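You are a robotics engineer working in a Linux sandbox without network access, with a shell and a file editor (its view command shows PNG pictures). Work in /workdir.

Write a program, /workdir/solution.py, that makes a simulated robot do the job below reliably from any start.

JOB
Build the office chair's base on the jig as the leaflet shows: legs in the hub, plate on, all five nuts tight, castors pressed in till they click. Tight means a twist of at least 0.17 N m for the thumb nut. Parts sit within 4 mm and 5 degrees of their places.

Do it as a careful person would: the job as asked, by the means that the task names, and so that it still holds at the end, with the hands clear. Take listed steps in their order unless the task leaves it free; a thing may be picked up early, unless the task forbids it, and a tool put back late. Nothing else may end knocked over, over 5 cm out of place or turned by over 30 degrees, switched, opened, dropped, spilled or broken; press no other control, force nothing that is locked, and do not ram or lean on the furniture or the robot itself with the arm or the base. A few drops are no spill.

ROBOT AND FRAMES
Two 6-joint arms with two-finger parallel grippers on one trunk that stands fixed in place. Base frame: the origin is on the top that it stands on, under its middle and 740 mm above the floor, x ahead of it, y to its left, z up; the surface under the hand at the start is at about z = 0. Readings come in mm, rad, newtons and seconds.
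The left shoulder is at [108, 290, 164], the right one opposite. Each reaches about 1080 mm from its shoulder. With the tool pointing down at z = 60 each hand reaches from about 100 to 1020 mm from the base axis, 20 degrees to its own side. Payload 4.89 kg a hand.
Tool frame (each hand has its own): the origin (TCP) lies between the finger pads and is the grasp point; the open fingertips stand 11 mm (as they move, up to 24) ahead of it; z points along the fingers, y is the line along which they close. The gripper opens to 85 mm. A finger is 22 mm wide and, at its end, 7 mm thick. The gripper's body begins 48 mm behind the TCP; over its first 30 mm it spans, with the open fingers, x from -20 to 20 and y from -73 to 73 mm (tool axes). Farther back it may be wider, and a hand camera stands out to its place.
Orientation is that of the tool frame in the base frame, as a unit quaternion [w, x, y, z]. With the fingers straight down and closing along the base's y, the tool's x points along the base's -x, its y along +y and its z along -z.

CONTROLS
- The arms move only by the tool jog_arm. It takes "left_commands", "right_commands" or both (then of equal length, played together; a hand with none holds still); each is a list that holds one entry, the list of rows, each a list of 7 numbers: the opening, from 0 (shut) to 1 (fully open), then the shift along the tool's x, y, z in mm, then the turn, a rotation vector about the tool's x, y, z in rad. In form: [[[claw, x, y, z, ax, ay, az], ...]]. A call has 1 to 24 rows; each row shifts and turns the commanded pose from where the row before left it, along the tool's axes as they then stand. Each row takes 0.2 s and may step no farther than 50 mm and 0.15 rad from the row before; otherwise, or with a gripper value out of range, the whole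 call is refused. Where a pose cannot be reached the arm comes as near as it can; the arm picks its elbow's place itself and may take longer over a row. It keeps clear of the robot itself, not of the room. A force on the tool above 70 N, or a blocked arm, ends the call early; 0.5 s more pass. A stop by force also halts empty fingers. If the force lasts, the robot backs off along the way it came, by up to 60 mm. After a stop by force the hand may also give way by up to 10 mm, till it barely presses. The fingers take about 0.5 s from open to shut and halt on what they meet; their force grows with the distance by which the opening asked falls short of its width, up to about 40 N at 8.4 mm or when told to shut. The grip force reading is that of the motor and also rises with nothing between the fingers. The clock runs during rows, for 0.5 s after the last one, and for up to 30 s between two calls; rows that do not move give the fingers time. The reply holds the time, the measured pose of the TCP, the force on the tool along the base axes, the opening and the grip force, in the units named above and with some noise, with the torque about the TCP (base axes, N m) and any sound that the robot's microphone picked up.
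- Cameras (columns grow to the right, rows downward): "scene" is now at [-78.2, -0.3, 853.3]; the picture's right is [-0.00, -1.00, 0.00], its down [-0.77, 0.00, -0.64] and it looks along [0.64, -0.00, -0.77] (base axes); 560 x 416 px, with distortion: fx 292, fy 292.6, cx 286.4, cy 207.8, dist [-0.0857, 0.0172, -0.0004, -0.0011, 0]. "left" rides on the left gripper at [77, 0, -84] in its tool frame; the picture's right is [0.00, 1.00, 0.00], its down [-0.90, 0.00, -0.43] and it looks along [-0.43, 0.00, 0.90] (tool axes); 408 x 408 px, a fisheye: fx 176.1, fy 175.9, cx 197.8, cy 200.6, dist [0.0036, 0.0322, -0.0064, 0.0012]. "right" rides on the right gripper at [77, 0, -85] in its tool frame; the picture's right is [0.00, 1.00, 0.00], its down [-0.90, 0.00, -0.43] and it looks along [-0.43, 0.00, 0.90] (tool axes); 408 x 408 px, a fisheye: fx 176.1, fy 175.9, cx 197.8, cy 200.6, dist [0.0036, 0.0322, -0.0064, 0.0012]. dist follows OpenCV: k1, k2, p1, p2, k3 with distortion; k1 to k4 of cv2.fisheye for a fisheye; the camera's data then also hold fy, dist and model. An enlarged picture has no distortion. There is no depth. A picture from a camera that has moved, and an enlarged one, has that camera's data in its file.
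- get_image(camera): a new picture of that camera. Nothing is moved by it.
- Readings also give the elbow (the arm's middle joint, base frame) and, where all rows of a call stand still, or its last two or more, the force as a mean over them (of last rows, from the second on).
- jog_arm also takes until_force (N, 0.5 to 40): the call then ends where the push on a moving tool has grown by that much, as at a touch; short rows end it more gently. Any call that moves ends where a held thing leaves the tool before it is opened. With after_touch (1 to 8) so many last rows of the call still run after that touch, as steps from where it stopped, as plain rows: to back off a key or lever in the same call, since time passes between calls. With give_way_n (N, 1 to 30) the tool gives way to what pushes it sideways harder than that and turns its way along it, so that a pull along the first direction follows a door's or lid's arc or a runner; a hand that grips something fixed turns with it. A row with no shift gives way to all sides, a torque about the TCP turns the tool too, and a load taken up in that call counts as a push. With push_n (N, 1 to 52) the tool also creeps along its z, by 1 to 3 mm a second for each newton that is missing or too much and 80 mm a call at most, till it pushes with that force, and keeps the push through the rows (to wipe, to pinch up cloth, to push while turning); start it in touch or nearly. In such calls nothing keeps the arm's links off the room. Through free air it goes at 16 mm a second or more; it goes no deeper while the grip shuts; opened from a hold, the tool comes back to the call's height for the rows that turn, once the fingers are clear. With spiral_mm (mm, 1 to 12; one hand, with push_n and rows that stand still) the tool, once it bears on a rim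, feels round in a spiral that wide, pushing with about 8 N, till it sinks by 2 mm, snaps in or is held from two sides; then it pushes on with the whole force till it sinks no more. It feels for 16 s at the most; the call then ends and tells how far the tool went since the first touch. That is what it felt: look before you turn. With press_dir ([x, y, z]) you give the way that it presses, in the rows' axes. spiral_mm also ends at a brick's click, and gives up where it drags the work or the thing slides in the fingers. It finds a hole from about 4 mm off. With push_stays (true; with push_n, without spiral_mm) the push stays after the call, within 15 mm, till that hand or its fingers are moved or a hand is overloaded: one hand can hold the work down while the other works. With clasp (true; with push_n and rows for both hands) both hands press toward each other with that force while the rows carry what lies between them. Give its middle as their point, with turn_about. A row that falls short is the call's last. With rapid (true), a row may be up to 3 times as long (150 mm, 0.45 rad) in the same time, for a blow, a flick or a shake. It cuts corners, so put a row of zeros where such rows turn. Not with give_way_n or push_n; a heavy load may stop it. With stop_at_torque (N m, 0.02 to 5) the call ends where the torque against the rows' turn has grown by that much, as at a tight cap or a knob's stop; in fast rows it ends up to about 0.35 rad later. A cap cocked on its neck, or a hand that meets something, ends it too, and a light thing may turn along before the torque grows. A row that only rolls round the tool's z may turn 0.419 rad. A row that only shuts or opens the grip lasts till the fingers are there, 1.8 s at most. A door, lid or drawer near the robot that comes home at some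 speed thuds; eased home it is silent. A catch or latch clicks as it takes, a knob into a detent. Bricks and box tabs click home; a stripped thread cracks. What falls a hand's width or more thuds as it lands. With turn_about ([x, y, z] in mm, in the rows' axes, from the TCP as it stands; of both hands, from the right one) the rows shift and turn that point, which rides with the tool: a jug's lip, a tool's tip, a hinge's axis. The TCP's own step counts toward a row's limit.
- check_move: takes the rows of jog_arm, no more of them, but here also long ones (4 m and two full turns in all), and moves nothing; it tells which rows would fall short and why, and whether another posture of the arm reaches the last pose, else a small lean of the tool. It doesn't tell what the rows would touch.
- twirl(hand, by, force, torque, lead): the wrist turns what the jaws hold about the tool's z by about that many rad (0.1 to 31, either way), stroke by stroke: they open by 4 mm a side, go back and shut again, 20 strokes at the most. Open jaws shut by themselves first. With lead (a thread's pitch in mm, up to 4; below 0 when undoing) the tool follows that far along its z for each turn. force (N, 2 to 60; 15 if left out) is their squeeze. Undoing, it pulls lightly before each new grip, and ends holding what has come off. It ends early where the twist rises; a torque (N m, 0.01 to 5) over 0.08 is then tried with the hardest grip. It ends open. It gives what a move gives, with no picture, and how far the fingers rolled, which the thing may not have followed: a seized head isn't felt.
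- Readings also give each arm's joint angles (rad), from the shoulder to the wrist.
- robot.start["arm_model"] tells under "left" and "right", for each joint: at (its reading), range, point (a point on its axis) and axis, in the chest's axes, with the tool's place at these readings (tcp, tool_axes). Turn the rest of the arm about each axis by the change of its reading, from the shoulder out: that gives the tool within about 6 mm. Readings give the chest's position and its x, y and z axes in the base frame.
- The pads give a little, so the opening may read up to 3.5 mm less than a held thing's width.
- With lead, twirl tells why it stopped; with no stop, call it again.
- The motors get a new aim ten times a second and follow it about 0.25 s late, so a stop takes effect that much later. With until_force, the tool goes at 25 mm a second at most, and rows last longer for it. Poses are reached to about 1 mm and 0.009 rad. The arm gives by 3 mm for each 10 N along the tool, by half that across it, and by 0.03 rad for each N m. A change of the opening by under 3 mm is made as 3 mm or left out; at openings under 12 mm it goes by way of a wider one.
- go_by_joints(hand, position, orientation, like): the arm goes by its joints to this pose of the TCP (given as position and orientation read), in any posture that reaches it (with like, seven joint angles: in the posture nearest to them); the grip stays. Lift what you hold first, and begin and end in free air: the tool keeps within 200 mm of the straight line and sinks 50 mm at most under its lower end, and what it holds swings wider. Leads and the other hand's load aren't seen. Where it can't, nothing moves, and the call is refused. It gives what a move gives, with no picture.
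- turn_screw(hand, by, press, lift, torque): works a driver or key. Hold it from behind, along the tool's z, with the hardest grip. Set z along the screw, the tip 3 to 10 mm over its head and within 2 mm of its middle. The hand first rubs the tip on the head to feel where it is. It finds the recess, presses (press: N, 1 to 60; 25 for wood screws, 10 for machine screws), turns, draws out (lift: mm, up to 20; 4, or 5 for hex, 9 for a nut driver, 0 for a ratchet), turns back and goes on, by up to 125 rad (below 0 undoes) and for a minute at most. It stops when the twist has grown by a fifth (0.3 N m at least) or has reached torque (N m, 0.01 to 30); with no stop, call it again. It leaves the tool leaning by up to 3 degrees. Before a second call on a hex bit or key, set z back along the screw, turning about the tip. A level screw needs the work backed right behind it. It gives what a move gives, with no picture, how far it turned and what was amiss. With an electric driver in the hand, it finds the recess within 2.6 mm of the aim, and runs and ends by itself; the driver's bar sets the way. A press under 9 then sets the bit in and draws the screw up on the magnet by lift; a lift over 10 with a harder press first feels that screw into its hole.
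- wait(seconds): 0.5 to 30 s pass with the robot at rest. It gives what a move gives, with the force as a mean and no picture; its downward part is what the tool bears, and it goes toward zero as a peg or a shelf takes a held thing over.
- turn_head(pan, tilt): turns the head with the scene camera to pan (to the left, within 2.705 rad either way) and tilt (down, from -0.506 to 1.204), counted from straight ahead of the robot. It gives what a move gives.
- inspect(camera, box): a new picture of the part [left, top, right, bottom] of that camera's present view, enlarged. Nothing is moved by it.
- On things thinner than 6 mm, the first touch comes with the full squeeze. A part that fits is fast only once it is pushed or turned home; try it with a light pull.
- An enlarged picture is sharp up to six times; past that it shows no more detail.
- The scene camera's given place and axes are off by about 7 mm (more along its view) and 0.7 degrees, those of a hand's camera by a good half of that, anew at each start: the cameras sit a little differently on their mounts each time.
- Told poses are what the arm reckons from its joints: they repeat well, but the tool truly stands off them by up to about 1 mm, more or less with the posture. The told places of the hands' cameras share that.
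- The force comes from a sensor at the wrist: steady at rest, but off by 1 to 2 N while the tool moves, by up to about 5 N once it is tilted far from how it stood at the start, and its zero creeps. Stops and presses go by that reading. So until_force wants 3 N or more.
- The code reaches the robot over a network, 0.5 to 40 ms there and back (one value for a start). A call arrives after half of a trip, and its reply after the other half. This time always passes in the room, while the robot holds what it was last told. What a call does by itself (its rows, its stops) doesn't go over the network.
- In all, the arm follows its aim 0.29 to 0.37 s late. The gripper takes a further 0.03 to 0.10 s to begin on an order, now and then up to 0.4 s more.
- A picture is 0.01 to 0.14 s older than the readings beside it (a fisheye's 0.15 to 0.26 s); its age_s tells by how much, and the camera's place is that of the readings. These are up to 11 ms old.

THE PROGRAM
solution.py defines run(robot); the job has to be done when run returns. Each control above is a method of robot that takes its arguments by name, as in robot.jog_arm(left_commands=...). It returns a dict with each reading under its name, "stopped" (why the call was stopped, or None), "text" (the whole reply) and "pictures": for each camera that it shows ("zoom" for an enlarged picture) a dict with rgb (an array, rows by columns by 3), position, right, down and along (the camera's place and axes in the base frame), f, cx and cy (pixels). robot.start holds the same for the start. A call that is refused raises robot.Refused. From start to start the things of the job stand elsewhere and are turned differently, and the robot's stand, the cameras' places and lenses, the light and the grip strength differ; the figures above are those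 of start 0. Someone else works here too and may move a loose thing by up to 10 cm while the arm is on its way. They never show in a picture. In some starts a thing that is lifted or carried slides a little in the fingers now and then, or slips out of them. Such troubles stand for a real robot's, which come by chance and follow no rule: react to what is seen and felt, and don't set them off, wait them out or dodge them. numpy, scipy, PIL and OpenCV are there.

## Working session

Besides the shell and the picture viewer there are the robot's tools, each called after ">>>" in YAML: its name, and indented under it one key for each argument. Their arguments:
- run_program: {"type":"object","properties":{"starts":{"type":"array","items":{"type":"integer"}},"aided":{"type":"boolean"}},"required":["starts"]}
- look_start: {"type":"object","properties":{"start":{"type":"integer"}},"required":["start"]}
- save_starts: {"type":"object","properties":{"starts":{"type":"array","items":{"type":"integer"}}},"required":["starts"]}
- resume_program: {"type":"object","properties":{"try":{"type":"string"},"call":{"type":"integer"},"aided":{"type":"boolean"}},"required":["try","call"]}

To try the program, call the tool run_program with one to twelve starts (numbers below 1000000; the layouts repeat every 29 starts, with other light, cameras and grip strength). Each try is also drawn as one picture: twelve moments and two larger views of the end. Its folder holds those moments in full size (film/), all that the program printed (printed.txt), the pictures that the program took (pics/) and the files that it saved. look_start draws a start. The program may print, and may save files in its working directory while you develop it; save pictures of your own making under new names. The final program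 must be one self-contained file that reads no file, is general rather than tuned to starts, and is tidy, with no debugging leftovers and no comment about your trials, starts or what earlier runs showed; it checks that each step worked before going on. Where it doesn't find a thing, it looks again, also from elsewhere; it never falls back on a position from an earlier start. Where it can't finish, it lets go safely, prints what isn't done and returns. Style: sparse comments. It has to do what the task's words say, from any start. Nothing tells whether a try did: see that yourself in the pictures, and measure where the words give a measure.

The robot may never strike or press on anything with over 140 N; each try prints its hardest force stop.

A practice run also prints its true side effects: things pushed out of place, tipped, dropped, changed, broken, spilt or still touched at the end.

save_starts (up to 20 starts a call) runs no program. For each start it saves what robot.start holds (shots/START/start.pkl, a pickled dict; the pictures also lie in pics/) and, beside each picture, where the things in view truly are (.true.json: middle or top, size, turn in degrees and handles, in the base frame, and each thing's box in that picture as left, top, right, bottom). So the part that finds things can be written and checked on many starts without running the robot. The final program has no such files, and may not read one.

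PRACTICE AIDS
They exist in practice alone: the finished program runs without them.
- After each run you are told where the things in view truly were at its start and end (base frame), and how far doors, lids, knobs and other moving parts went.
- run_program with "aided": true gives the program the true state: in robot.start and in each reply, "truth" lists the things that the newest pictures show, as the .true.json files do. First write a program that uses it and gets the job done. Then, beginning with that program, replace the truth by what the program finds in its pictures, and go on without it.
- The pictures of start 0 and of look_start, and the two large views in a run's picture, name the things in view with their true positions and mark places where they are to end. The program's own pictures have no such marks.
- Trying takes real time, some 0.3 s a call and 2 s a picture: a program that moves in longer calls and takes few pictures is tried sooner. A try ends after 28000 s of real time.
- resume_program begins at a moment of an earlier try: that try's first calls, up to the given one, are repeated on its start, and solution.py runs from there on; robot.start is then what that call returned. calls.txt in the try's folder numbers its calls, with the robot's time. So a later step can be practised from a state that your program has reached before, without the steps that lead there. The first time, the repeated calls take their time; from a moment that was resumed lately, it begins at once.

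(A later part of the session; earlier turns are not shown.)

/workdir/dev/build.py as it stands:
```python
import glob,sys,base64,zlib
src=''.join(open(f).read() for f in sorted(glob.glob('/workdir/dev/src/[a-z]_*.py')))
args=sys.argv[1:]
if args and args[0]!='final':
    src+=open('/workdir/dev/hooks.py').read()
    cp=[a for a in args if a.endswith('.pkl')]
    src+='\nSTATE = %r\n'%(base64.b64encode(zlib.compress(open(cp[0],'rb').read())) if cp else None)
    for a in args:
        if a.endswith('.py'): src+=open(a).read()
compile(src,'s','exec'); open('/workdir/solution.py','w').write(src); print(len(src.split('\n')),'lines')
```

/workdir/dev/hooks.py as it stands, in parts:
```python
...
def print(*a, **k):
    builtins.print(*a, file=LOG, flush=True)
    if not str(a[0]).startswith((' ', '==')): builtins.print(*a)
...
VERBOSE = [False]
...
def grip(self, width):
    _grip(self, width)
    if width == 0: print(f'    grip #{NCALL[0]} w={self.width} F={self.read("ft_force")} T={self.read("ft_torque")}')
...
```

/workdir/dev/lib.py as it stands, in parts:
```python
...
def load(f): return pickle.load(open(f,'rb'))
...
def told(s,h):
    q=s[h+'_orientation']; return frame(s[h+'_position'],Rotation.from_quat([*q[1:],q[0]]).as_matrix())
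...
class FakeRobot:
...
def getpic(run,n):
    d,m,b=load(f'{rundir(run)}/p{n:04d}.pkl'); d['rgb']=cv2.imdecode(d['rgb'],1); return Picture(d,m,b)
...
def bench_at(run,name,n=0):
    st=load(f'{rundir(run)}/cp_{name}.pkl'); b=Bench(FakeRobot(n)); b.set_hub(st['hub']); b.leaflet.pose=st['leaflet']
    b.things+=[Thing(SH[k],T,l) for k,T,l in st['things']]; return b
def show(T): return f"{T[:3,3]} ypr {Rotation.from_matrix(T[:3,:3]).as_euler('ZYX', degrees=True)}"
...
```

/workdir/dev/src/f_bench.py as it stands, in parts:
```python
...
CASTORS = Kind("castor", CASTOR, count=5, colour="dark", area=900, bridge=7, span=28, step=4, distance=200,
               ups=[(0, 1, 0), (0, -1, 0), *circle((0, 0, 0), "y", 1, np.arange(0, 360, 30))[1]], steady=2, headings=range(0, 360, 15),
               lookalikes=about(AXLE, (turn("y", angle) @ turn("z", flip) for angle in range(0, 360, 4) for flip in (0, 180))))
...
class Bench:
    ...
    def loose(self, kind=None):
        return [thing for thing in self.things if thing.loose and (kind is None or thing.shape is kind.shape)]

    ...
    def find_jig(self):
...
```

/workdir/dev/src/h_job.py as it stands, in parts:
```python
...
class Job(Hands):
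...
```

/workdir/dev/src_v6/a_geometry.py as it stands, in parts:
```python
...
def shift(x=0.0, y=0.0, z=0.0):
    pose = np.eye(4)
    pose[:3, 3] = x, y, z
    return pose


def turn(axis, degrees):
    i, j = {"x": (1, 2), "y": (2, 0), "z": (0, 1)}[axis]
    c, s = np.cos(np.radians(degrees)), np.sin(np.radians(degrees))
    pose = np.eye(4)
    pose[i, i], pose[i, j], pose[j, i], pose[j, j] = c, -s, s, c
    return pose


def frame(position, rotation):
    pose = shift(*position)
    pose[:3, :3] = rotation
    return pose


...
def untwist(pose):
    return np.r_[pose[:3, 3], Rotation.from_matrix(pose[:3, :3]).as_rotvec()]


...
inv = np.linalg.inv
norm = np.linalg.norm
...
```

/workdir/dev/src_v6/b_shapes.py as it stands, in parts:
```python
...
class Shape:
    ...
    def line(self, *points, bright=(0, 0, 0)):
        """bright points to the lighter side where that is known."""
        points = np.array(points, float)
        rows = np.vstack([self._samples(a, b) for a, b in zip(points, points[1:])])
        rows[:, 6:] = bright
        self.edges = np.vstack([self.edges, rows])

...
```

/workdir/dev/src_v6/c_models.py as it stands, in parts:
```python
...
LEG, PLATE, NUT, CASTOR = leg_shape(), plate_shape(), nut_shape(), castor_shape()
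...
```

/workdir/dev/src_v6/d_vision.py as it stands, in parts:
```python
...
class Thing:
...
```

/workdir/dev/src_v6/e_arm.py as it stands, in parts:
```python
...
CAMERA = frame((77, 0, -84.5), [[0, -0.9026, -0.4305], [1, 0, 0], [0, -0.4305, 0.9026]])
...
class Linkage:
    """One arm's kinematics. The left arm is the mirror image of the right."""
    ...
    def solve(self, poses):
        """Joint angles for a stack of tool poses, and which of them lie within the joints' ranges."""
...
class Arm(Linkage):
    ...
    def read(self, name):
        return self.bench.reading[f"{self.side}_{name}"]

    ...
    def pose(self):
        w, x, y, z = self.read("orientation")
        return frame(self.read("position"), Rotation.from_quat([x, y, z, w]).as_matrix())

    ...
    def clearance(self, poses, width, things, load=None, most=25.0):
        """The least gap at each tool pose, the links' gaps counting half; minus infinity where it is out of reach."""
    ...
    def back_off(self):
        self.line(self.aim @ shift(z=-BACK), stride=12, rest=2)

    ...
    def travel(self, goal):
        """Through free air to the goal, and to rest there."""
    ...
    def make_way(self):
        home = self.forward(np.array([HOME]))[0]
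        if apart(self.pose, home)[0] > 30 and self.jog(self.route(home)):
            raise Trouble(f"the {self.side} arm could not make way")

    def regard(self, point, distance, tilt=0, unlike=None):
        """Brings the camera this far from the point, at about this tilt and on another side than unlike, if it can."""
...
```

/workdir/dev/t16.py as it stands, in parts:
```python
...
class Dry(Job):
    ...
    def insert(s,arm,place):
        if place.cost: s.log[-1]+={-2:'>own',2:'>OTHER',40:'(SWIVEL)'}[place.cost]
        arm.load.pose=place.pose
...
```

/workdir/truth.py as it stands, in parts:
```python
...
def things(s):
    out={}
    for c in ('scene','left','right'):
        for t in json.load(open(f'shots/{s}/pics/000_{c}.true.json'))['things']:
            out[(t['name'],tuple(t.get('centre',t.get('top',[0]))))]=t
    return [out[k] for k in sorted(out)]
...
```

View /workdir/runs/040_start34/film.png

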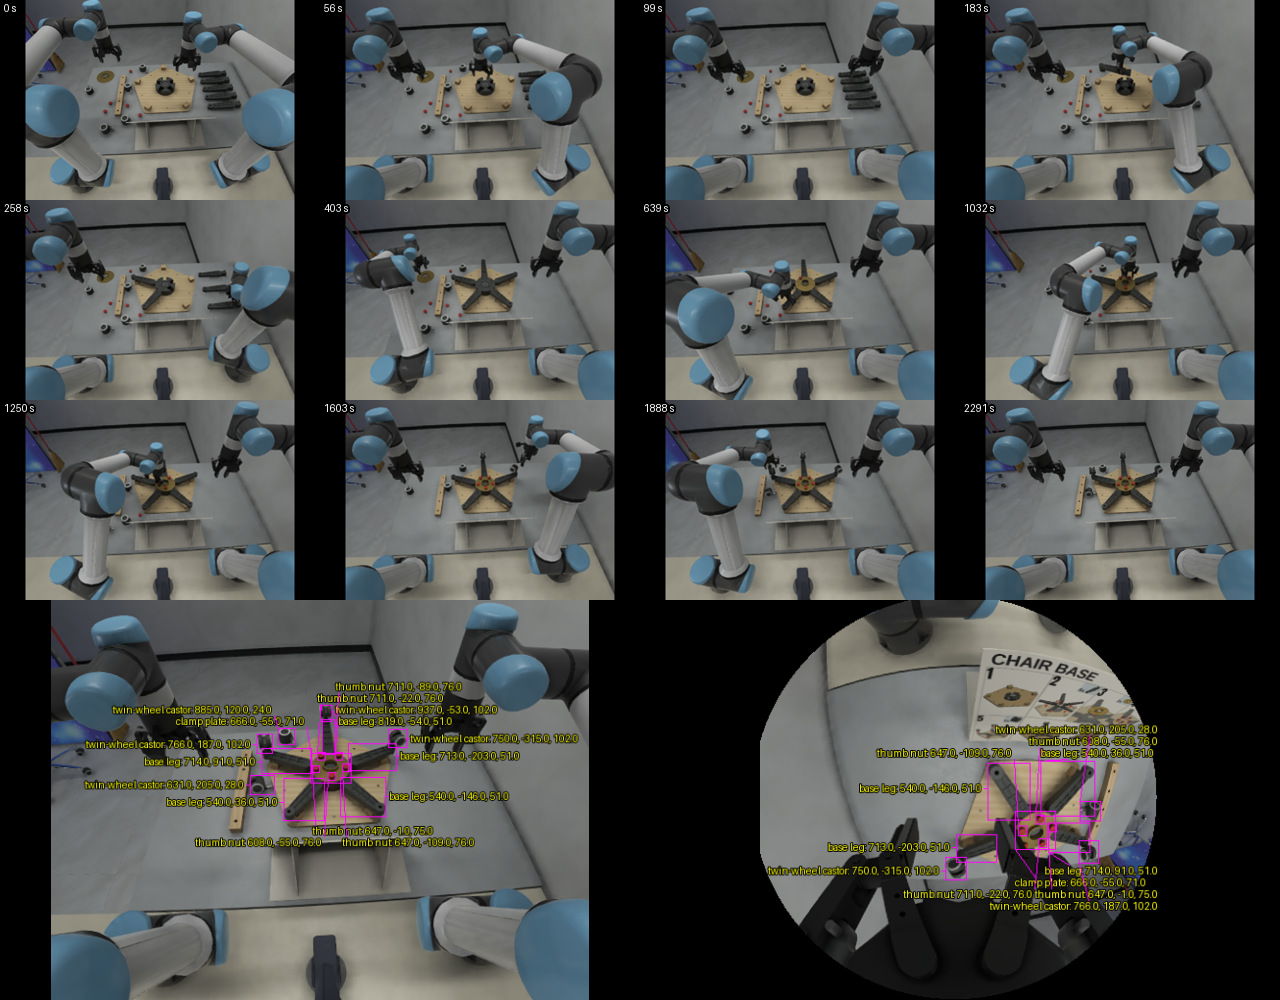

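```bash
cd /workdir; sed -n '511,520p' runs/040_start34/calls.txt | cut -c1-1500; ls runs/040_start34 | grep -v '^p[0-9]'; ls runs/040_start34 | grep '^p05[01]'; ls runs/040_start34/pics | tail -3
```

```text
511 1693.3 s inspect
512 1694.4 s jog_arm
513 1697.5 s jog_arm
514 1698.6 s jog_arm
515 1700.6 s jog_arm
516 1702.7 s jog_arm
517 1705.1 s jog_arm
518 1706.6 s jog_arm
519 1711.1 s jog_arm
520 1712.3 s jog_arm
calls.txt
cp_castor1.pkl
cp_castor2.pkl
cp_castor3.pkl
cp_clampplate.pkl
cp_findingthejig.pkl
cp_leg1.pkl
cp_leg2.pkl
cp_leg3.pkl
cp_leg4.pkl
cp_leg5.pkl
cp_thumbnut1.pkl
cp_thumbnut2.pkl
cp_thumbnut3.pkl
cp_thumbnut4.pkl
cp_thumbnut5.pkl
cp_tidyingup.pkl
film
film.png
log.txt
pics
printed.txt
solution.py
p0500.pkl
p0502.pkl
p0505.pkl
p0511.pkl
797_zoom.png
798_zoom.json
798_zoom.png
```

```bash
cd /workdir/dev; cat > /tmp/a.py <<'E'
import sys; sys.path.insert(0,'/workdir/dev')
from lib import *
b=bench_at((40,34),'castor3',5)
arm=b.left
G=frame((15.2,34.8,43.3),Rotation.from_euler('ZYX',(54.5,45.2,134.8),degrees=True).as_matrix())
P=shift(743.5,185.2,82.7)@turn('z',132)
T=P@G; print(T[:3,3], T[:3,2])
p=getpic((40,34),511); Tp=p.told@inv(CAMERA); print('hover',Tp[:3,3],arm.solve(Tp[None]))
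T=frame((710,170.5,127.8),Tp[:3,:3])
for back in (0,12,25,37,50):
    M=T@shift(z=-back); print(back,M[:3,3],*arm.solve(M[None]))
print({k:v for k,v in FakeRobot(5).start['arm_model']['left'].items()})
E
python3 /tmp/a.py
```

```text
[707.47 173.21 126.  ] [ 0.42  0.76 -0.5 ]
hover [706.55 172.68 165.35] (array([[0.48, 0.65, 1.51, 2.21, 2.62, 0.9 ]]), array([ True]))
0 [710.  170.5 127.8] [[0.48 0.71 1.52 2.28 2.62 0.9 ]] [ True]
12 [704.99 161.36 133.75] [[0.49 0.7  1.51 2.24 2.62 0.93]] [ True]
25 [699.55 151.47 140.19] [[0.51 0.7  1.5  2.18 2.62 0.96]] [ True]
37 [694.54 142.33 146.14] [[0.52 0.69 1.49 2.14 2.62 1.  ]] [ True]
50 [689.11 132.43 152.58] [[0.54 0.68 1.47 2.09 2.62 1.03]] [ True]
{'at': [-0.03368, -0.00785, 0.0, 1.73992, 1.73119, 1.56853, -0.03072], 'range': [[-2.96706, 2.96706], [-1.65806, 1.95477], [0.0, 0.0], [0.03491, 2.86234], [-1.15192, 4.76475], [-2.96706, 2.96706], [-3.05433, 3.05433]], 'point': [[60.0, 420.0, 0.0], [64.6, 282.1, 0.0], [64.6, 282.1, 0.0], [56.9, 412.9, 425.0], [443.6, 425.9, 362.0], [447.9, 299.0, 362.0], [547.7, 302.1, 261.9]], 'axis': [[0.0, 0.0, -1.0], [-0.0337, 0.9994, 0.0], [0.0, 0.0, 0.0], [-0.0337, 0.9994, 0.0], [0.0337, -0.9994, 0.0], [0.9994, 0.0337, -0.0009], [0.0009, 0.0023, 1.0]], 'slides': [False, False, False, False, False, False, False], 'tcp': [547.6, 301.8, 119.9], 'tool_axes': [[-1.0, -0.003, 0.0009], [-0.003, 1.0, -0.0023], [-0.0009, -0.0023, -1.0]]}
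```

```bash
cd /workdir/dev; cat > /tmp/a.py <<'E'
import sys; sys.path.insert(0,'/workdir/dev')
from lib import *
b=bench_at((40,34),'castor3',5)
arm=b.left
G=frame((15.2,34.8,43.3),Rotation.from_euler('ZYX',(54.5,45.2,134.8),degrees=True).as_matrix())
p=getpic((40,34),511); Tp=p.told@inv(CAMERA)
T=frame((710,170.5,127.8),Tp[:3,:3])
c=min(b.loose(CASTORS),key=lambda t:norm(t.centre-(667,226,25))); c.pose=shift(741.4,184.9,86.5)@turn('z',132)
M=T@shift(z=-50); q=arm.solve(M[None])[0][0]
x,y,z,w=Rotation.from_matrix(M[:3,:3]).as_quat()
b.reading={**b.reading,'left_position':M[:3,3],'left_orientation':[w,x,y,z],'left_joint angles':np.insert(q,2,0),'left_gripper_width':65.5}
arm.aim=M; b.right.make_way=lambda:None
def jog(poses,rest=0,**o):
    for P in poses: print(P[:3,3],P[:3,2],arm.solve(P[None])[0][0],arm.clearance(P[None],85,b.things))
    arm.aim=poses[-1]
arm.jog=jog
arm.regard(c.centre,200)
E
python3 /tmp/a.py; grep -n "#51[3-8] " ../runs/040_start34/log.txt | cut -c1-300; python3 - <<'E'
import json,glob
for f in sorted(glob.glob('/workdir/runs/040_start34/pics/5[012]*.json'))[:14]:
    d=json.load(open(f)); print(f[-20:], {k:d[k] for k in d if k in('position','along')})
E
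```

```text
[687.75 133.24 160.51] [ 0.42  0.76 -0.5 ] [0.54 0.67 1.47 2.07 2.62 1.03] [25.]
[684.75 135.03 176.31] [ 0.42  0.76 -0.5 ] [0.54 0.64 1.47 2.05 2.62 1.03] [25.]
[681.4  137.04 192.  ] [ 0.42  0.76 -0.5 ] [0.54 0.61 1.47 2.02 2.62 1.03] [25.]
[679.59 138.12 199.81] [ 0.42  0.76 -0.5 ] [0.54 0.6  1.47 2.01 2.62 1.03] [25.]
[681.71 145.29 198.8 ] [ 0.4   0.75 -0.52] [0.52 0.59 1.47 2.   2.59 1.05] [25.]
[685.39 159.01 197.27] [ 0.35  0.73 -0.58] [0.49 0.58 1.46 1.98 2.52 1.08] [25.]
[689.01 175.   196.29] [ 0.3   0.7  -0.65] [0.45 0.56 1.44 1.95 2.44 1.13] [25.]
[691.74 189.69 196.45] [ 0.24  0.66 -0.71] [0.4  0.54 1.43 1.93 2.35 1.17] [25.]
[693.76 203.13 197.86] [ 0.2   0.61 -0.77] [0.36 0.52 1.42 1.9  2.27 1.22] [25.]
[695.25 215.35 200.61] [ 0.15  0.55 -0.82] [0.32 0.51 1.41 1.88 2.18 1.26] [25.]
[696.37 226.43 204.78] [ 0.11  0.49 -0.86] [0.28 0.49 1.4  1.86 2.1  1.31] [25.]
[697.27 236.48 210.43] [ 0.08  0.42 -0.9 ] [0.23 0.47 1.39 1.83 2.01 1.35] [25.]
[698.07 245.62 217.63] [ 0.05  0.35 -0.94] [0.19 0.45 1.38 1.81 1.93 1.4 ] [25.]
[698.88 253.96 226.42] [ 0.02  0.27 -0.96] [0.15 0.43 1.37 1.78 1.84 1.44] [25.]
[699.77 261.67 236.84] [ 0.01  0.19 -0.98] [0.11 0.42 1.35 1.76 1.76 1.49] [25.]
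[700.81 268.89 248.91] [ 0.    0.1  -0.99] [0.06 0.4  1.34 1.73 1.67 1.53] [25.]
[701.76 274.43 259.76] [-0.    0.03 -1.  ] [0.03 0.38 1.33 1.71 1.6  1.57] [25.]
[702.28 277.14 265.59] [ 0.  0. -1.] [0.01 0.37 1.33 1.7  1.57 1.58] [25.]
[706.81 277.08 258.3 ] [ 0.  0. -1.] [0.01 0.39 1.33 1.72 1.57 1.58] [25.]
[715.59 276.96 243.55] [ 0.  0. -1.] [0.01 0.41 1.33 1.74 1.57 1.58] [25.]
[723.96 276.84 228.57] [-0.  0. -1.] [0.01 0.44 1.33 1.77 1.57 1.58] [25.]
[728.   276.79 221.  ] [ 0.  0. -1.] [0.01 0.45 1.33 1.78 1.57 1.58] [25.]
402:    #513 t=1697.5 jog_arm {'until_force': 5} p=[710.0, 170.5, 127.8] F=[-2.0, 1.0, 0.4] w=53.1 g=46.7 ['stopped in row 13 (left hand): TOUCH']
404:    #516 t=1702.7 jog_arm {} p=[750.5, 155.1, 67.5] F=[44.1, 5.3, -0.4] w=84.2 g=8.5 ['stops so far: 1, the hardest at 435 N', 'stopped in row 2 (left hand): the force on the tool passed its limit at 435 N (the readings are from after the stop)']
406:  look_at #516 [750.5 155.1   0. ] 300
407:    #517 t=1705.1 jog_arm {} p=[712.7, 168.7, 91.6] F=[2.8, 0.7, -3.0] w=85.1 g=0.4 ['stops so far: 2, the hardest at 435 N', 'stopped in row 6 (left hand): the force on the tool passed its limit at 84 N (the readings are from after the stop)']
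409:    #518 t=1706.6 jog_arm {} p=[702.9, 166.7, 103.1] F=[1.0, -1.5, -6.0] w=85.1 g=0.3 ['stops so far: 3, the hardest at 435 N', 'stopped in row 4 (left hand): the force on the tool passed its limit at 84 N (the readings are from after the stop)']
4/pics/501_zoom.json {'position': [849.9, -36.6, 269.7], 'along': [0.4959, 0.0083, -0.8683]}
4/pics/504_left.json {'position': [383.7, 210.8, 224.8], 'along': [0.4306, -0.0008, -0.9026]}
4/pics/505_zoom.json {'position': [383.7, 210.8, 224.8], 'along': [0.4307, -0.0007, -0.9025]}
4/pics/507_zoom.json {'position': [453.1, 281.8, 198.1], 'along': [0.087, -0.3495, -0.9329]}
4/pics/509_zoom.json {'position': [427.9, 246.7, 181.5], 'along': [-0.2588, -0.2131, -0.9421]}
4/pics/516_zoom.json {'position': [666.1, -201.9, 160.8], 'along': [0.7007, -0.6324, -0.3303]}
4/pics/520_zoom.json {'position': [669.2, -199.0, 125.2], 'along': [0.6906, -0.6473, -0.3228]}
/pics/527_right.json {'position': [757.0, -281.3, 306.1], 'along': [-0.3002, -0.308, -0.9028]}
4/pics/528_zoom.json {'position': [757.0, -281.3, 306.1], 'along': [-0.3, -0.308, -0.9029]}
```

```bash
cd /workdir/dev; cat > /tmp/a2.py <<'E'
import sys; sys.path.insert(0,'/workdir/dev')
from lib import *
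for n in (505,511):
    p=getpic((40,34),n); Tp=p.told@inv(CAMERA); print(n,Tp.round(5).tolist(), Linkage('left').solve(Tp[None]))
E
python3 /tmp/a2.py; cat > e40.py <<'E'
def run(robot):
    j = Job(robot); b = j.bench; arm = b.left
    b.find_jig(); VERBOSE[0] = True
    H = np.array(HOVER)
    def st(tag): print(tag, 'pose', show(arm.pose), 'aim', arm.aim[:3, 3], 'q', [round(v, 2) for v in arm.read('joint angles')], 'model', [round(float(v), 2) for v in arm.solve(arm.pose[None])[0][0]])
    for lift in (120, 0):
        T = shift(z=lift) @ frame((710, 170.5, 127.8), H[:3, :3])
        arm.claw = 53 / 85
        arm.travel(shift(z=38) @ T); st('hover')
        arm.line(T, stride=5); st('down')
        arm.grip(65.5); arm.back_off(); st('back')
        c = Thing(CASTOR, shift(741.4, 184.9, 86.5 + lift) @ turn('z', 132), True); b.things.append(c)
        jog = arm.jog
        def checked(poses, rest=0, **o):
            ps = [arm.aim, *poses]
            rows = [[arm.claw, *map(float, untwist(inv(a) @ c))] for a, c in zip(ps, ps[1:])]
            print('check', robot.check_move(left_commands=[rows[:24]])['text'][:600].replace('\n', ' | '))
            for k in range(0, len(poses), 2):
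                r = jog(poses[k:k + 2]); st(f'rows {k}')
                if r or k > 6: return r
        arm.jog = checked
        try: arm.regard(c.centre, 200)
        except Trouble as e: print('T', e)
        del arm.jog; b.things.remove(c); st('end')
        arm.make_way()
E
python3 - <<'E'
import sys; sys.path.insert(0,'/workdir/dev')
from lib import *
p=getpic((40,34),511); Tp=p.told@inv(CAMERA); Tp[:3,:3]=Rotation.from_matrix(Tp[:3,:3]).as_matrix()
s=open('/workdir/dev/e40.py').read(); open('/workdir/dev/e40.py','w').write(f'HOVER = {Tp.tolist()}\n'+s)
E
python3 build.py dev e40.py
```

```text
505 [[-0.75181, 0.4, -0.52432, 717.68389], [0.32844, 0.9165, 0.22822, 212.69489], [0.57176, -0.0005, -0.82036, 101.8542], [0.0, 0.0, 0.0, 1.0]] (array([[ 0.16,  0.95,  0.76,  1.12,  1.71, -0.21]]), array([ True]))
511 [[-0.70185, -0.5769, 0.41785, 706.55083], [-0.07587, 0.6439, 0.7614, 172.68019], [-0.7082, 0.5027, -0.49566, 165.34832], [0.0, 0.0, 0.0, 1.0]] (array([[0.48, 0.65, 1.51, 2.21, 2.62, 0.9 ]]), array([ True]))
1906 lines
```

>>> run_program:
  starts: [34]
  aided: true

```text
start 34: the program crashed; ended at 17 s after 9 calls; force stops 2, the hardest at 298 N; side effects: none; picture: runs/041_start34/film.png
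truly, at the start (base frame, mm): base leg middle [790.0, -456.0, 17.0], turned 90.0 degrees; base leg middle [710.0, -456.0, 17.0], turned 90.0 degrees; base leg middle [630.0, -456.0, 17.0], turned 90.0 degrees; base leg middle [550.0, -456.0, 17.0], turned 90.0 degrees; base leg middle [470.0, -456.0, 17.0], turned 90.0 degrees; clamp plate middle [840.0, 441.0, 9.0], turned 81.0 degrees; twin-wheel castor middle [885.0, 120.0, 24.0], turned 106.0 degrees; thumb nut middle [878.0, 227.0, 11.0], turned 12.0 degrees; twin-wheel castor middle [668.0, 227.0, 24.0], turned 96.0 degrees; thumb nut middle [478.0, 373.0, 11.0], turned -9.0 degrees; twin-wheel castor middle [333.0, 333.0, 24.0], turned 157.0 degrees; thumb nut middle [434.0, 129.0, 11.0], turned -89.0 degrees; twin-wheel castor middle [385.0, 212.0, 24.0], turned 129.0 degrees; thumb nut middle [519.0, 222.0, 11.0], turned 151.0 degrees; twin-wheel castor middle [682.0, 527.0, 24.0], turned -90.0 degrees; thumb nut middle [545.0, 347.0, 11.0], turned -129.0 degrees
truly, at the end (base frame, mm): base leg middle [790.0, -456.0, 17.0], turned 90.0 degrees; base leg middle [710.0, -456.0, 17.0], turned 90.0 degrees; base leg middle [630.0, -456.0, 17.0], turned 90.0 degrees; base leg middle [550.0, -456.0, 17.0], turned 90.0 degrees; base leg middle [470.0, -456.0, 17.0], turned 90.0 degrees; clamp plate middle [840.0, 441.0, 9.0], turned 81.0 degrees; twin-wheel castor middle [885.0, 120.0, 24.0], turned 106.0 degrees; thumb nut middle [878.0, 227.0, 11.0], turned 12.0 degrees; twin-wheel castor middle [676.0, 225.0, 24.0], turned 99.0 degrees; thumb nut middle [478.0, 373.0, 11.0], turned -9.0 degrees; twin-wheel castor middle [333.0, 333.0, 24.0], turned 157.0 degrees; thumb nut middle [434.0, 129.0,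 11.0], turned -89.0 degrees; twin-wheel castor middle [385.0, 212.0, 24.0], turned 129.0 degrees; thumb nut middle [519.0, 222.0, 11.0], turned 151.0 degrees; twin-wheel castor middle [682.0, 527.0, 24.0], turned -90.0 degrees; thumb nut middle [545.0, 347.0, 11.0], turned -129.0 degrees
hover pose [710.5 170.8 285.9] ypr [-173.6   45.3  134.7] aim [710.2 170.6 285.8] q [0.48, 0.54, 0.0, 1.37, 1.94, 2.62, 0.91] model [0.48, 0.54, 1.37, 1.95, 2.62, 0.91]
down pose [710.4 170.  248.4] ypr [-173.6   45.3  134.7] aim [710.2 170.2 248.1] q [0.48, 0.57, 0.0, 1.42, 2.02, 2.62, 0.91] model [0.48, 0.57, 1.42, 2.03, 2.62, 0.91]
back pose [689.  132.2 273. ] ypr [-173.6   45.3  134.7] aim [689.2 132.1 272.7] q [0.54, 0.56, 0.0, 1.34, 1.82, 2.62, 1.04] model [0.54, 0.56, 1.34, 1.83, 2.62, 1.04]
check every row is in reach
rows 0 pose [676.3 182.5  57.7] ypr [-166.8   57.4  135.8] aim [676.3 182.5  57.7] q [0.5, 0.81, 0.0, 1.64, 2.4, 2.74, 1.2] model [0.5, 0.81, 1.64, 2.4, 2.74, 1.2]
T the left arm was stopped: stopped in row 2 (left hand): the force on the tool passed its limit at 298 N (the readings are from after the stop); the commanded pose is now the measured one
end pose [676.3 182.5  57.7] ypr [-166.8   57.4  135.8] aim [676.3 182.5  57.7] q [0.5, 0.81, 0.0, 1.64, 2.4, 2.74, 1.2] model [0.5, 0.81, 1.64, 2.4, 2.74, 1.2]
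Traceback (most recent call last):
  File "solution.py", line 1905, in run
    arm.make_way()
    ~~~~~~~~~~~~^^
  File "solution.py", line 776, in make_way
    raise Trouble(f"the {self.side} arm could not make way")
<run_path>.Trouble: the left arm could not make way
```

```bash
cd /workdir/dev; ls; wc -l src/*; cat e40.py; cat src/e_arm.py
```

```text
build.py
cal.py
cal10L.npy
cal10R.npy
e1.py
e10.py
e11.py
e12.py
e13.py
e14.py
e2.py
e3.py
e30.py
e31.py
e4.py
e40.py
e5.py
e6.py
e7.py
e8.py
e9.py
ed.py
f1.py
f2.py
f3.py
geo.py
hooks.py
leaflets.pkl
lf.py
lib.py
mk_layouts.py
mont.py
notwirl.py
nutlog.py
o1.txt
o2.txt
s1.py
s2.py
s3.py
s4.py
s5.py
shapes_fit.py
sideposes.pkl
src
src_v1
src_v2
src_v3
src_v4
src_v5
src_v6
t1.py
t10.py
t11.py
t12.py
t13.py
t14.py
t15.py
t16.py
t17.py
t18.py
t19.py
t2.py
t20.py
t21.py
t22.py
t23.py
t24.py
t25.py
t26.py
t27.py
t28.py
t29.py
t3.py
t30.py
t31.py
t32.py
t33.py
t34.py
t35.py
t4.py
t5.py
t6.py
t7.py
t8.py
t9.py
x0.py
x1.py
x2.py
x3.py
x4.py
x5.py
   81 src/a_geometry.py
  103 src/b_shapes.py
  134 src/c_models.py
  198 src/d_vision.py
  293 src/e_arm.py
  235 src/f_bench.py
  117 src/g_grasps.py
  595 src/h_job.py
 1756 total
HOVER = [[-0.7018731577956405, -0.5768603046043863, 0.41785913815269204, 706.5508335223219], [-0.07587974902496486, 0.6438457270109341, 0.7613835718595916, 172.680187480011], [-0.708248779775782, 0.502687645344001, -0.49567004868623976, 165.34831852210192], [0.0, 0.0, 0.0, 1.0]]
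def run(robot):
    j = Job(robot); b = j.bench; arm = b.left
    b.find_jig(); VERBOSE[0] = True
    H = np.array(HOVER)
    def st(tag): print(tag, 'pose', show(arm.pose), 'aim', arm.aim[:3, 3], 'q', [round(v, 2) for v in arm.read('joint angles')], 'model', [round(float(v), 2) for v in arm.solve(arm.pose[None])[0][0]])
    for lift in (120, 0):
        T = shift(z=lift) @ frame((710, 170.5, 127.8), H[:3, :3])
        arm.claw = 53 / 85
        arm.travel(shift(z=38) @ T); st('hover')
        arm.line(T, stride=5); st('down')
        arm.grip(65.5); arm.back_off(); st('back')
        c = Thing(CASTOR, shift(741.4, 184.9, 86.5 + lift) @ turn('z', 132), True); b.things.append(c)
        jog = arm.jog
        def checked(poses, rest=0, **o):
            ps = [arm.aim, *poses]
            rows = [[arm.claw, *map(float, untwist(inv(a) @ c))] for a, c in zip(ps, ps[1:])]
            print('check', robot.check_move(left_commands=[rows[:24]])['text'][:600].replace('\n', ' | '))
            for k in range(0, len(poses), 2):
                r = jog(poses[k:k + 2]); st(f'rows {k}')
                if r or k > 6: return r
        arm.jog = checked
        try: arm.regard(c.centre, 200)
        except Trouble as e: print('T', e)
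        del arm.jog; b.things.remove(c); st('end')
        arm.make_way()


# ---------------------------------------------------------------- the arms

TOOL_LENGTH = 242.0
JOINT_LOW = np.array([-2.2, -1.2, 0.25, 0.25, 0.4, -3.0])
JOINT_HIGH = np.array([1.5, 1.7, 2.65, 3.0, np.pi - 0.4, 3.0])
PLAY = 12.0
BACK = 50.0
HOME = (-0.05, -0.35, 1.75, 1.4, np.pi / 2, 0)
CAMERA = frame((77, 0, -84.5), [[0, -0.9026, -0.4305], [1, 0, 0], [0, -0.4305, 0.9026]])


def fingertip(width):
    """How far the fingertips stand ahead of the TCP at an opening."""
    return np.sqrt(57.15 ** 2 - (width / 2 - 4.9) ** 2) - 32


def hand_balls(width):
    """The gripper and its camera as balls (x, y, z, radius) in the tool frame."""
    half, tip = width / 2, fingertip(width)
    finger = [(x, half + 3.7, tip - z, 3.7) for x in (-7.5, 0, 7.5) for z in (3.5, 10, 17, 24, 31)]
    finger += [(x, half + 9.5, tip - z, 3.7) for x in (-4, 4) for z in (11, 19, 27)]
    finger += [(x, half + y, tip - z, r) for x in (-6, 6) for y, z, r in ((10, 38, 8), (17, 45, 9), (24, 52, 10))]
    finger += [(0, 0.55 * half + 30, tip - 72, 21), (0, 59, -62 - 0.62 * half, 11), (0, 0.3 * half + 12, -68, 21), (0, 42, -92, 24)]
    body = [(0, 0, -105, 42), (0, 0, -145, 46), (0, 0, -190, 46), (79, 0, -97, 25), (53, 0, -115, 16)]
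    body += [(-43, y, z, 14.5) for y in (-5, 5) for z in (-91, -112)]
    return np.vstack([finger, np.array(finger) * (1, -1, 1, 1), body])


def spin(axis, angles):
    return Rotation.from_rotvec(np.outer(angles, np.eye(3)["xyz".index(axis)])).as_matrix()


class Linkage:
    """One arm's kinematics. The left arm is the mirror image of the right."""

    def __init__(self, side):
        self.mirror = np.diag([1.0, -1.0 if side == "left" else 1.0, 1.0, 1.0])
        self.shoulder = np.array([60.0, -420.0, 164.0])

    def _points(self, q):
        def out(angle, length):
            return length * np.c_[np.sin(angle), 0 * angle, np.cos(angle)]
        elbow = out(q[:, 1], 425)
        wrist = elbow + out(q[:, 1] + q[:, 2], 392)
        return elbow, wrist, wrist + out(q[:, 1] + q[:, 2] - q[:, 3] + np.pi / 2, 100) + (0, 134, 0)

    def forward(self, q):
        swing = spin("z", q[:, 0])
        poses = np.tile(np.eye(4), (len(q), 1, 1))
        poses[:, :3, :3] = (swing @ spin("y", q[:, 1] + q[:, 2] - q[:, 3]) @ spin("x", np.pi / 2 - q[:, 4])
                            @ DOWN[:3, :3] @ spin("z", q[:, 5]))
        poses[:, :3, 3] = self.shoulder + (swing @ self._points(q)[2][..., None])[..., 0] + TOOL_LENGTH * poses[:, :3, 2]
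        return self.mirror @ poses @ self.mirror

    def solve(self, poses):
        """Joint angles for a stack of tool poses, and which of them lie within the joints' ranges."""
        poses = self.mirror @ poses @ self.mirror
        x, y, z = (poses[:, :3, 3] - TOOL_LENGTH * poses[:, :3, 2] - self.shoulder).T
        radius = np.maximum(np.hypot(x, y), 135)
        q1 = np.arctan2(y, x) - np.arcsin(134 / radius)
        local = spin("z", -q1) @ poses[:, :3, :3]
        pitch, roll = np.arctan2(-local[:, 0, 2], -local[:, 2, 2]), np.arcsin(np.clip(-local[:, 1, 2], -1, 1))
        out, up = np.sqrt(radius ** 2 - 134 ** 2) - 100 * np.cos(pitch), z + 100 * np.sin(pitch)
        q3 = np.arccos(np.clip((out ** 2 + up ** 2 - 425 ** 2 - 392 ** 2) / (2 * 425 * 392), -1, 1))
        q2 = np.arctan2(out, up) - np.arctan2(392 * np.sin(q3), 425 + 392 * np.cos(q3))
        rest = DOWN[:3, :3] @ spin("x", roll) @ spin("y", -pitch) @ local
        q = np.c_[q1, q2, q3, q2 + q3 - pitch, np.pi / 2 + roll, np.arctan2(rest[:, 1, 0], rest[:, 0, 0])]
        return q, np.all((q > JOINT_LOW) & (q < JOINT_HIGH), axis=1)

    def balls(self, q):
        """The links as balls (x, y, z, radius), for a stack of joint angles."""
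        elbow, wrist, hand = self._points(q)
        y = np.array([0, 1, 0])
        links = [(k * elbow + 138 * y, 52) for k in np.linspace(0.3, 0.75, 7)] + [(0.93 * elbow + 138 * y, 86)]
        links += [(elbow + k * y, 62) for k in (10, 60)] + [(0.87 * elbow + 0.13 * wrist + 7 * y, 58)]
        links += [(elbow + k * (wrist - elbow) + 7 * y, 42) for k in np.linspace(0.25, 0.9, 6)]
        links += [(wrist - 5 * y, 62)] + [(wrist + k * y, 46) for k in (60, 134)] + [(hand, 50), (1.5 * hand - 0.5 * (wrist + 134 * y), 42)]
        centres = np.stack([centre for centre, _ in links], 1) @ np.swapaxes(spin("z", q[:, 0]), 1, 2) + self.shoulder
        return np.dstack([carry(self.mirror, centres), np.tile([radius for _, radius in links], (len(q), 1))])


def placed(pose, balls):
    centres = carry(pose, balls[:, :3])
    return np.concatenate([centres, np.broadcast_to(balls[:, 3:], (*centres.shape[:-1], 1))], -1)


def gap(balls, things, most=25.0):
    """How far each ball is from the nearest thing, up to most."""
    gaps = np.full(len(balls), most)
    reach = balls[:, 3] + most
    for thing in things:
        corners = carry(thing.pose, thing.shape.corners)
        near = np.flatnonzero(balls[:, 2] - reach < corners[:, 2].max())
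        for k in (1, 0):
            near = near[abs(balls[near, k] - balls[near, k].clip(corners[:, k].min(), corners[:, k].max())) < reach[near]]
        if len(near):
            distance = thing.shape.distance(carry(inv(thing.pose), balls[near, :3]), reach[near])
            gaps[near] = np.minimum(gaps[near], distance - balls[near, 3])
    return gaps


def between(a, b, shares):
    step = untwist(inv(a) @ b)
    return np.array([a @ twist(share * step) for share in shares])


def detours(start, end, clear):
    """Ways between two postures, from trees of clear steps grown at random from both."""
    chance, trees = np.random.default_rng(0), ([[start]], [[end]])
    for k in range(300):
        own, other = trees[k % 2], trees[1 - k % 2]
        way = own[chance.integers(len(own))]
        q = way[-1] + chance.normal(0, 0.25, 6) + (0, -0.1, 0, -0.1, 0, 0)
        if clear([way[-1], q]):
            own.append([*way, q])
            way = own[-1] + min(other, key=lambda way: norm(way[-1] - q))[::-1]
            yield way[::-1] if k % 2 else way


class Arm(Linkage):
    """Moves one arm, and knows what it holds."""

    def __init__(self, bench, side):
        super().__init__(side)
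        self.bench, self.side = bench, side
        self.aim, self.claw = self.pose, 1.0
        self.mount = np.eye(4)
        self.parked = Thing(PARKED, self.mirror)
        self.load, self.hold, self.grasp = None, None, None

    def read(self, name):
        return self.bench.reading[f"{self.side}_{name}"]

    @property
    def pose(self):
        w, x, y, z = self.read("orientation")
        return frame(self.read("position"), Rotation.from_quat([x, y, z, w]).as_matrix())

    @property
    def joints(self):
        return np.delete(self.read("joint angles"), 2)

    @property
    def width(self):
        return float(np.clip(self.read("gripper_width"), 0, 85))

    @property
    def holding(self):
        return self.load is not None and self.width > self.grasp.width / 2

    @property
    def other(self):
        return next(arm for arm in self.bench.arms if arm is not self)

    def body(self):
        return np.vstack([self.balls(self.joints[None])[0], placed(self.pose, hand_balls(self.width))])

    def clearance(self, poses, width, things, load=None, most=25.0):
        """The least gap at each tool pose, the links' gaps counting half; minus infinity where it is out of reach."""
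        q, reached = self.solve(poses)
        hand = hand_balls(width) if load is None else np.vstack([hand_balls(width), load])
        gaps = np.where(reached, most, -np.inf)
        for balls, share in ((self.balls(q[reached]) + (0, 0, 0, 4), 0.5), (placed(poses[reached], hand), 1.0)):
            found = share * gap(balls.reshape(-1, 4), [*things, self.other.parked], most / share)
            gaps[reached] = np.minimum(gaps[reached], found.reshape(balls.shape[:2]).min(1))
        return gaps

    def jog(self, poses, rest=0, **options):
        """Plays one row to each pose and then some rows at rest; gives the reason if it was stopped."""
        poses = [self.aim, *poses]
        poses += [poses[-1]] * rest
        rows = [[self.claw, *map(float, untwist(inv(a) @ b))] for a, b in zip(poses, poses[1:])]
        for first in range(0, len(rows), 24):
            stopped = self.bench.call("jog_arm", **{f"{self.side}_commands": [rows[first:first + 24]]}, **options)["stopped"]
            if stopped:
                break
        distance, angle = apart(poses[-1], self.pose)
        astray = stopped or {"push_n", "give_way_n"} & set(options) or distance > 2.5 or angle > 1.2
        self.aim = self.pose if astray else between(poses[-1], self.pose, [0.5])[0]
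        return stopped

    def line(self, goal, stride=20.0, rest=0, **options):
        distance, angle = apart(self.aim, goal)
        count = int(max(distance / stride, angle / 5)) + 1
        return self.jog(between(self.aim, goal, np.arange(1, count + 1) / count), rest, **options)

    def press(self, force, poses=(), **options):
        """Pushes straight down, at rest or on the way through some poses."""
        return self.jog(poses, rest=0 if len(poses) else 6, push_n=force, press_dir=[-float(value) for value in self.aim[2, :3]], **options)

    def weigh(self):
        """The upward force on the tool at rest."""
        self.jog([], rest=3)
        return self.read("ft_force")[2]

    def grip(self, width):
        self.claw = float(np.clip(width / 85, 0, 1))
        self.jog([], rest=1)

    def back_off(self):
        self.line(self.aim @ shift(z=-BACK), stride=12, rest=2)

    def let_go(self):
        thing, self.load = self.load, None
        thing.pose = self.pose @ self.hold
        self.grip(max(self.width, self.grasp.width) + PLAY)
        self.back_off()
        return thing

    def check_load(self):
        if not self.holding:
            raise Trouble(f"the {self.side} hand has lost its load")

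    def route(self, goal):
        """Tool poses for a clear way to the goal: an arc if there is one, else a way round."""
        things = [thing for thing in self.bench.things if thing is not self.load]
        load = None if self.load is None else placed(self.hold, self.load.shape.skin())
        width = max(self.width, 85 * self.claw)
        start, end = self.solve(np.array([self.aim, goal]))[0].clip(JOINT_LOW + 1e-3, JOINT_HIGH - 1e-3)
        ends = self.forward(np.array([start, end]))
        at_ends = self.clearance(ends, width, things, load)

        def clear(way, room):
            poses = self.forward(np.vstack([self._stretch(a, b)[0] for a, b in zip(way, way[1:])]))
            gone = norm(poses[:, None, :3, 3] - ends[:, :3, 3], axis=2)
            return np.all(self.clearance(poses, width, things, load) >= np.minimum(room, (at_ends + room / 120 * gone).min(1) - 1.5))

        raised = np.array([0, -1, 0, -1, 0, 0])
        arcs = [[start, start + a * raised, end + b * raised, end]
                for a, b in sorted(itertools.product((0, 0.08, 0.18, 0.32, 0.5), repeat=2), key=sum)]
        for room in (18, 6):
            way = next((way for way in itertools.chain(arcs, detours(start, end, lambda way: clear(way, room))) if clear(way, room)), None)
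            if way is not None:
                return [pose for a, b in zip(way, way[1:]) if abs(a - b).max() > 1e-6 for pose in self.forward(self._stretch(a, b)[1])]
        raise Trouble(f"the {self.side} arm has no clear way")

    def _stretch(self, a, b):
        """Joint angles from a to b: close together for checking, and one to a row, eased at both ends."""
        poses = self.forward(np.linspace(a, b, 21))
        steps = np.array([apart(first, second) for first, second in zip(poses, poses[1:])]).max(0) * 20
        size = max(steps[0] / (32 if self.load else 42), steps[1] / 7.5, abs(a - b).max() / 0.16)
        count = int(size) + 3
        pace = np.minimum(1, np.minimum(np.arange(count) + 1, count - np.arange(count)) / 2.5)
        return np.linspace(a, b, int(3 * size) + 3)[1:], a + np.outer(np.cumsum(pace) / pace.sum(), b - a)

    def travel(self, goal):
        """Through free air to the goal, and to rest there."""
        self.other.make_way()
        stopped = self.jog(self.route(goal), rest=2)
        if not stopped and apart(self.aim, goal)[0] > 0.5:
            stopped = self.line(goal, rest=2)
        if stopped:
            raise Trouble(f"the {self.side} arm was stopped: {stopped}")

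    def make_way(self):
        home = self.forward(np.array([HOME]))[0]
        if apart(self.pose, home)[0] > 30 and self.jog(self.route(home)):
            raise Trouble(f"the {self.side} arm could not make way")

    def regard(self, point, distance, tilt=0, unlike=None):
        """Brings the camera this far from the point, at about this tilt and on another side than unlike, if it can."""
        views = [(a, t, r, d) for t in (0, 15, 30, 45) for a in range(0, 360 if t else 1, 45)
                 for r in range(0, 360, 45) for d in (1, 1.3, 1.7)]
        poses = np.array([shift(*point) @ turn("z", a) @ turn("y", t) @ turn("z", r) @ DOWN @ shift(-77, 0, 84.5 - d * distance)
                          for a, t, r, d in views])
        eyes = carry(poses, CAMERA[:3, 3])
        tilts, distances = np.array(views)[:, [1, 3]].T
        costs = norm((self.solve(poses)[0] - self.joints) * (2, 2, 2, 1, 1, 0.6), axis=1) + abs(tilts - tilt) / 12 + 6 * distances
        if unlike is not None:
            costs += 100 * (unit(eyes - point) @ unit(unlike - point) > np.cos(np.radians(24)))
        costs[self.clearance(poses, 85, self.bench.things) < 12] = np.inf
        for k in np.argsort(costs)[:np.sum(costs < np.inf)]:
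            if not any(thing.hides(point[None] + (0, 0, 25), eyes[k])[0] for thing in self.bench.things if thing.shape is LEAFLET):
                self.claw = 1.0
                self.travel(poses[k])
                return True
        return False

    def picture(self, point=None, radius=0.0):
        """The hand camera's whole view, or the part around a point, enlarged."""
        if point is None:
            data = self.bench.call("get_image", camera=self.side)["pictures"][self.side]
        else:
            lens = self.bench.lenses[self.side]
            x, y, z = carry(inv(self.pose @ CAMERA @ self.mount), point)
            middle = (lens["cx"], lens["cy"]) + lens["f"] * np.arctan2(np.hypot(x, y), z) * unit([x, y])
            half = np.clip(lens["f"] * np.arctan(radius / norm([x, y, z])), 34, 130)
            middle = middle.clip(half, len(lens["rgb"]) - half)
            corners = [int(value) for value in np.r_[middle - half, middle + half]]
            data = self.bench.call("inspect", camera=self.side, box=corners)["pictures"]["zoom"]
        return Picture(data, self.mount, self.bench.body())
```

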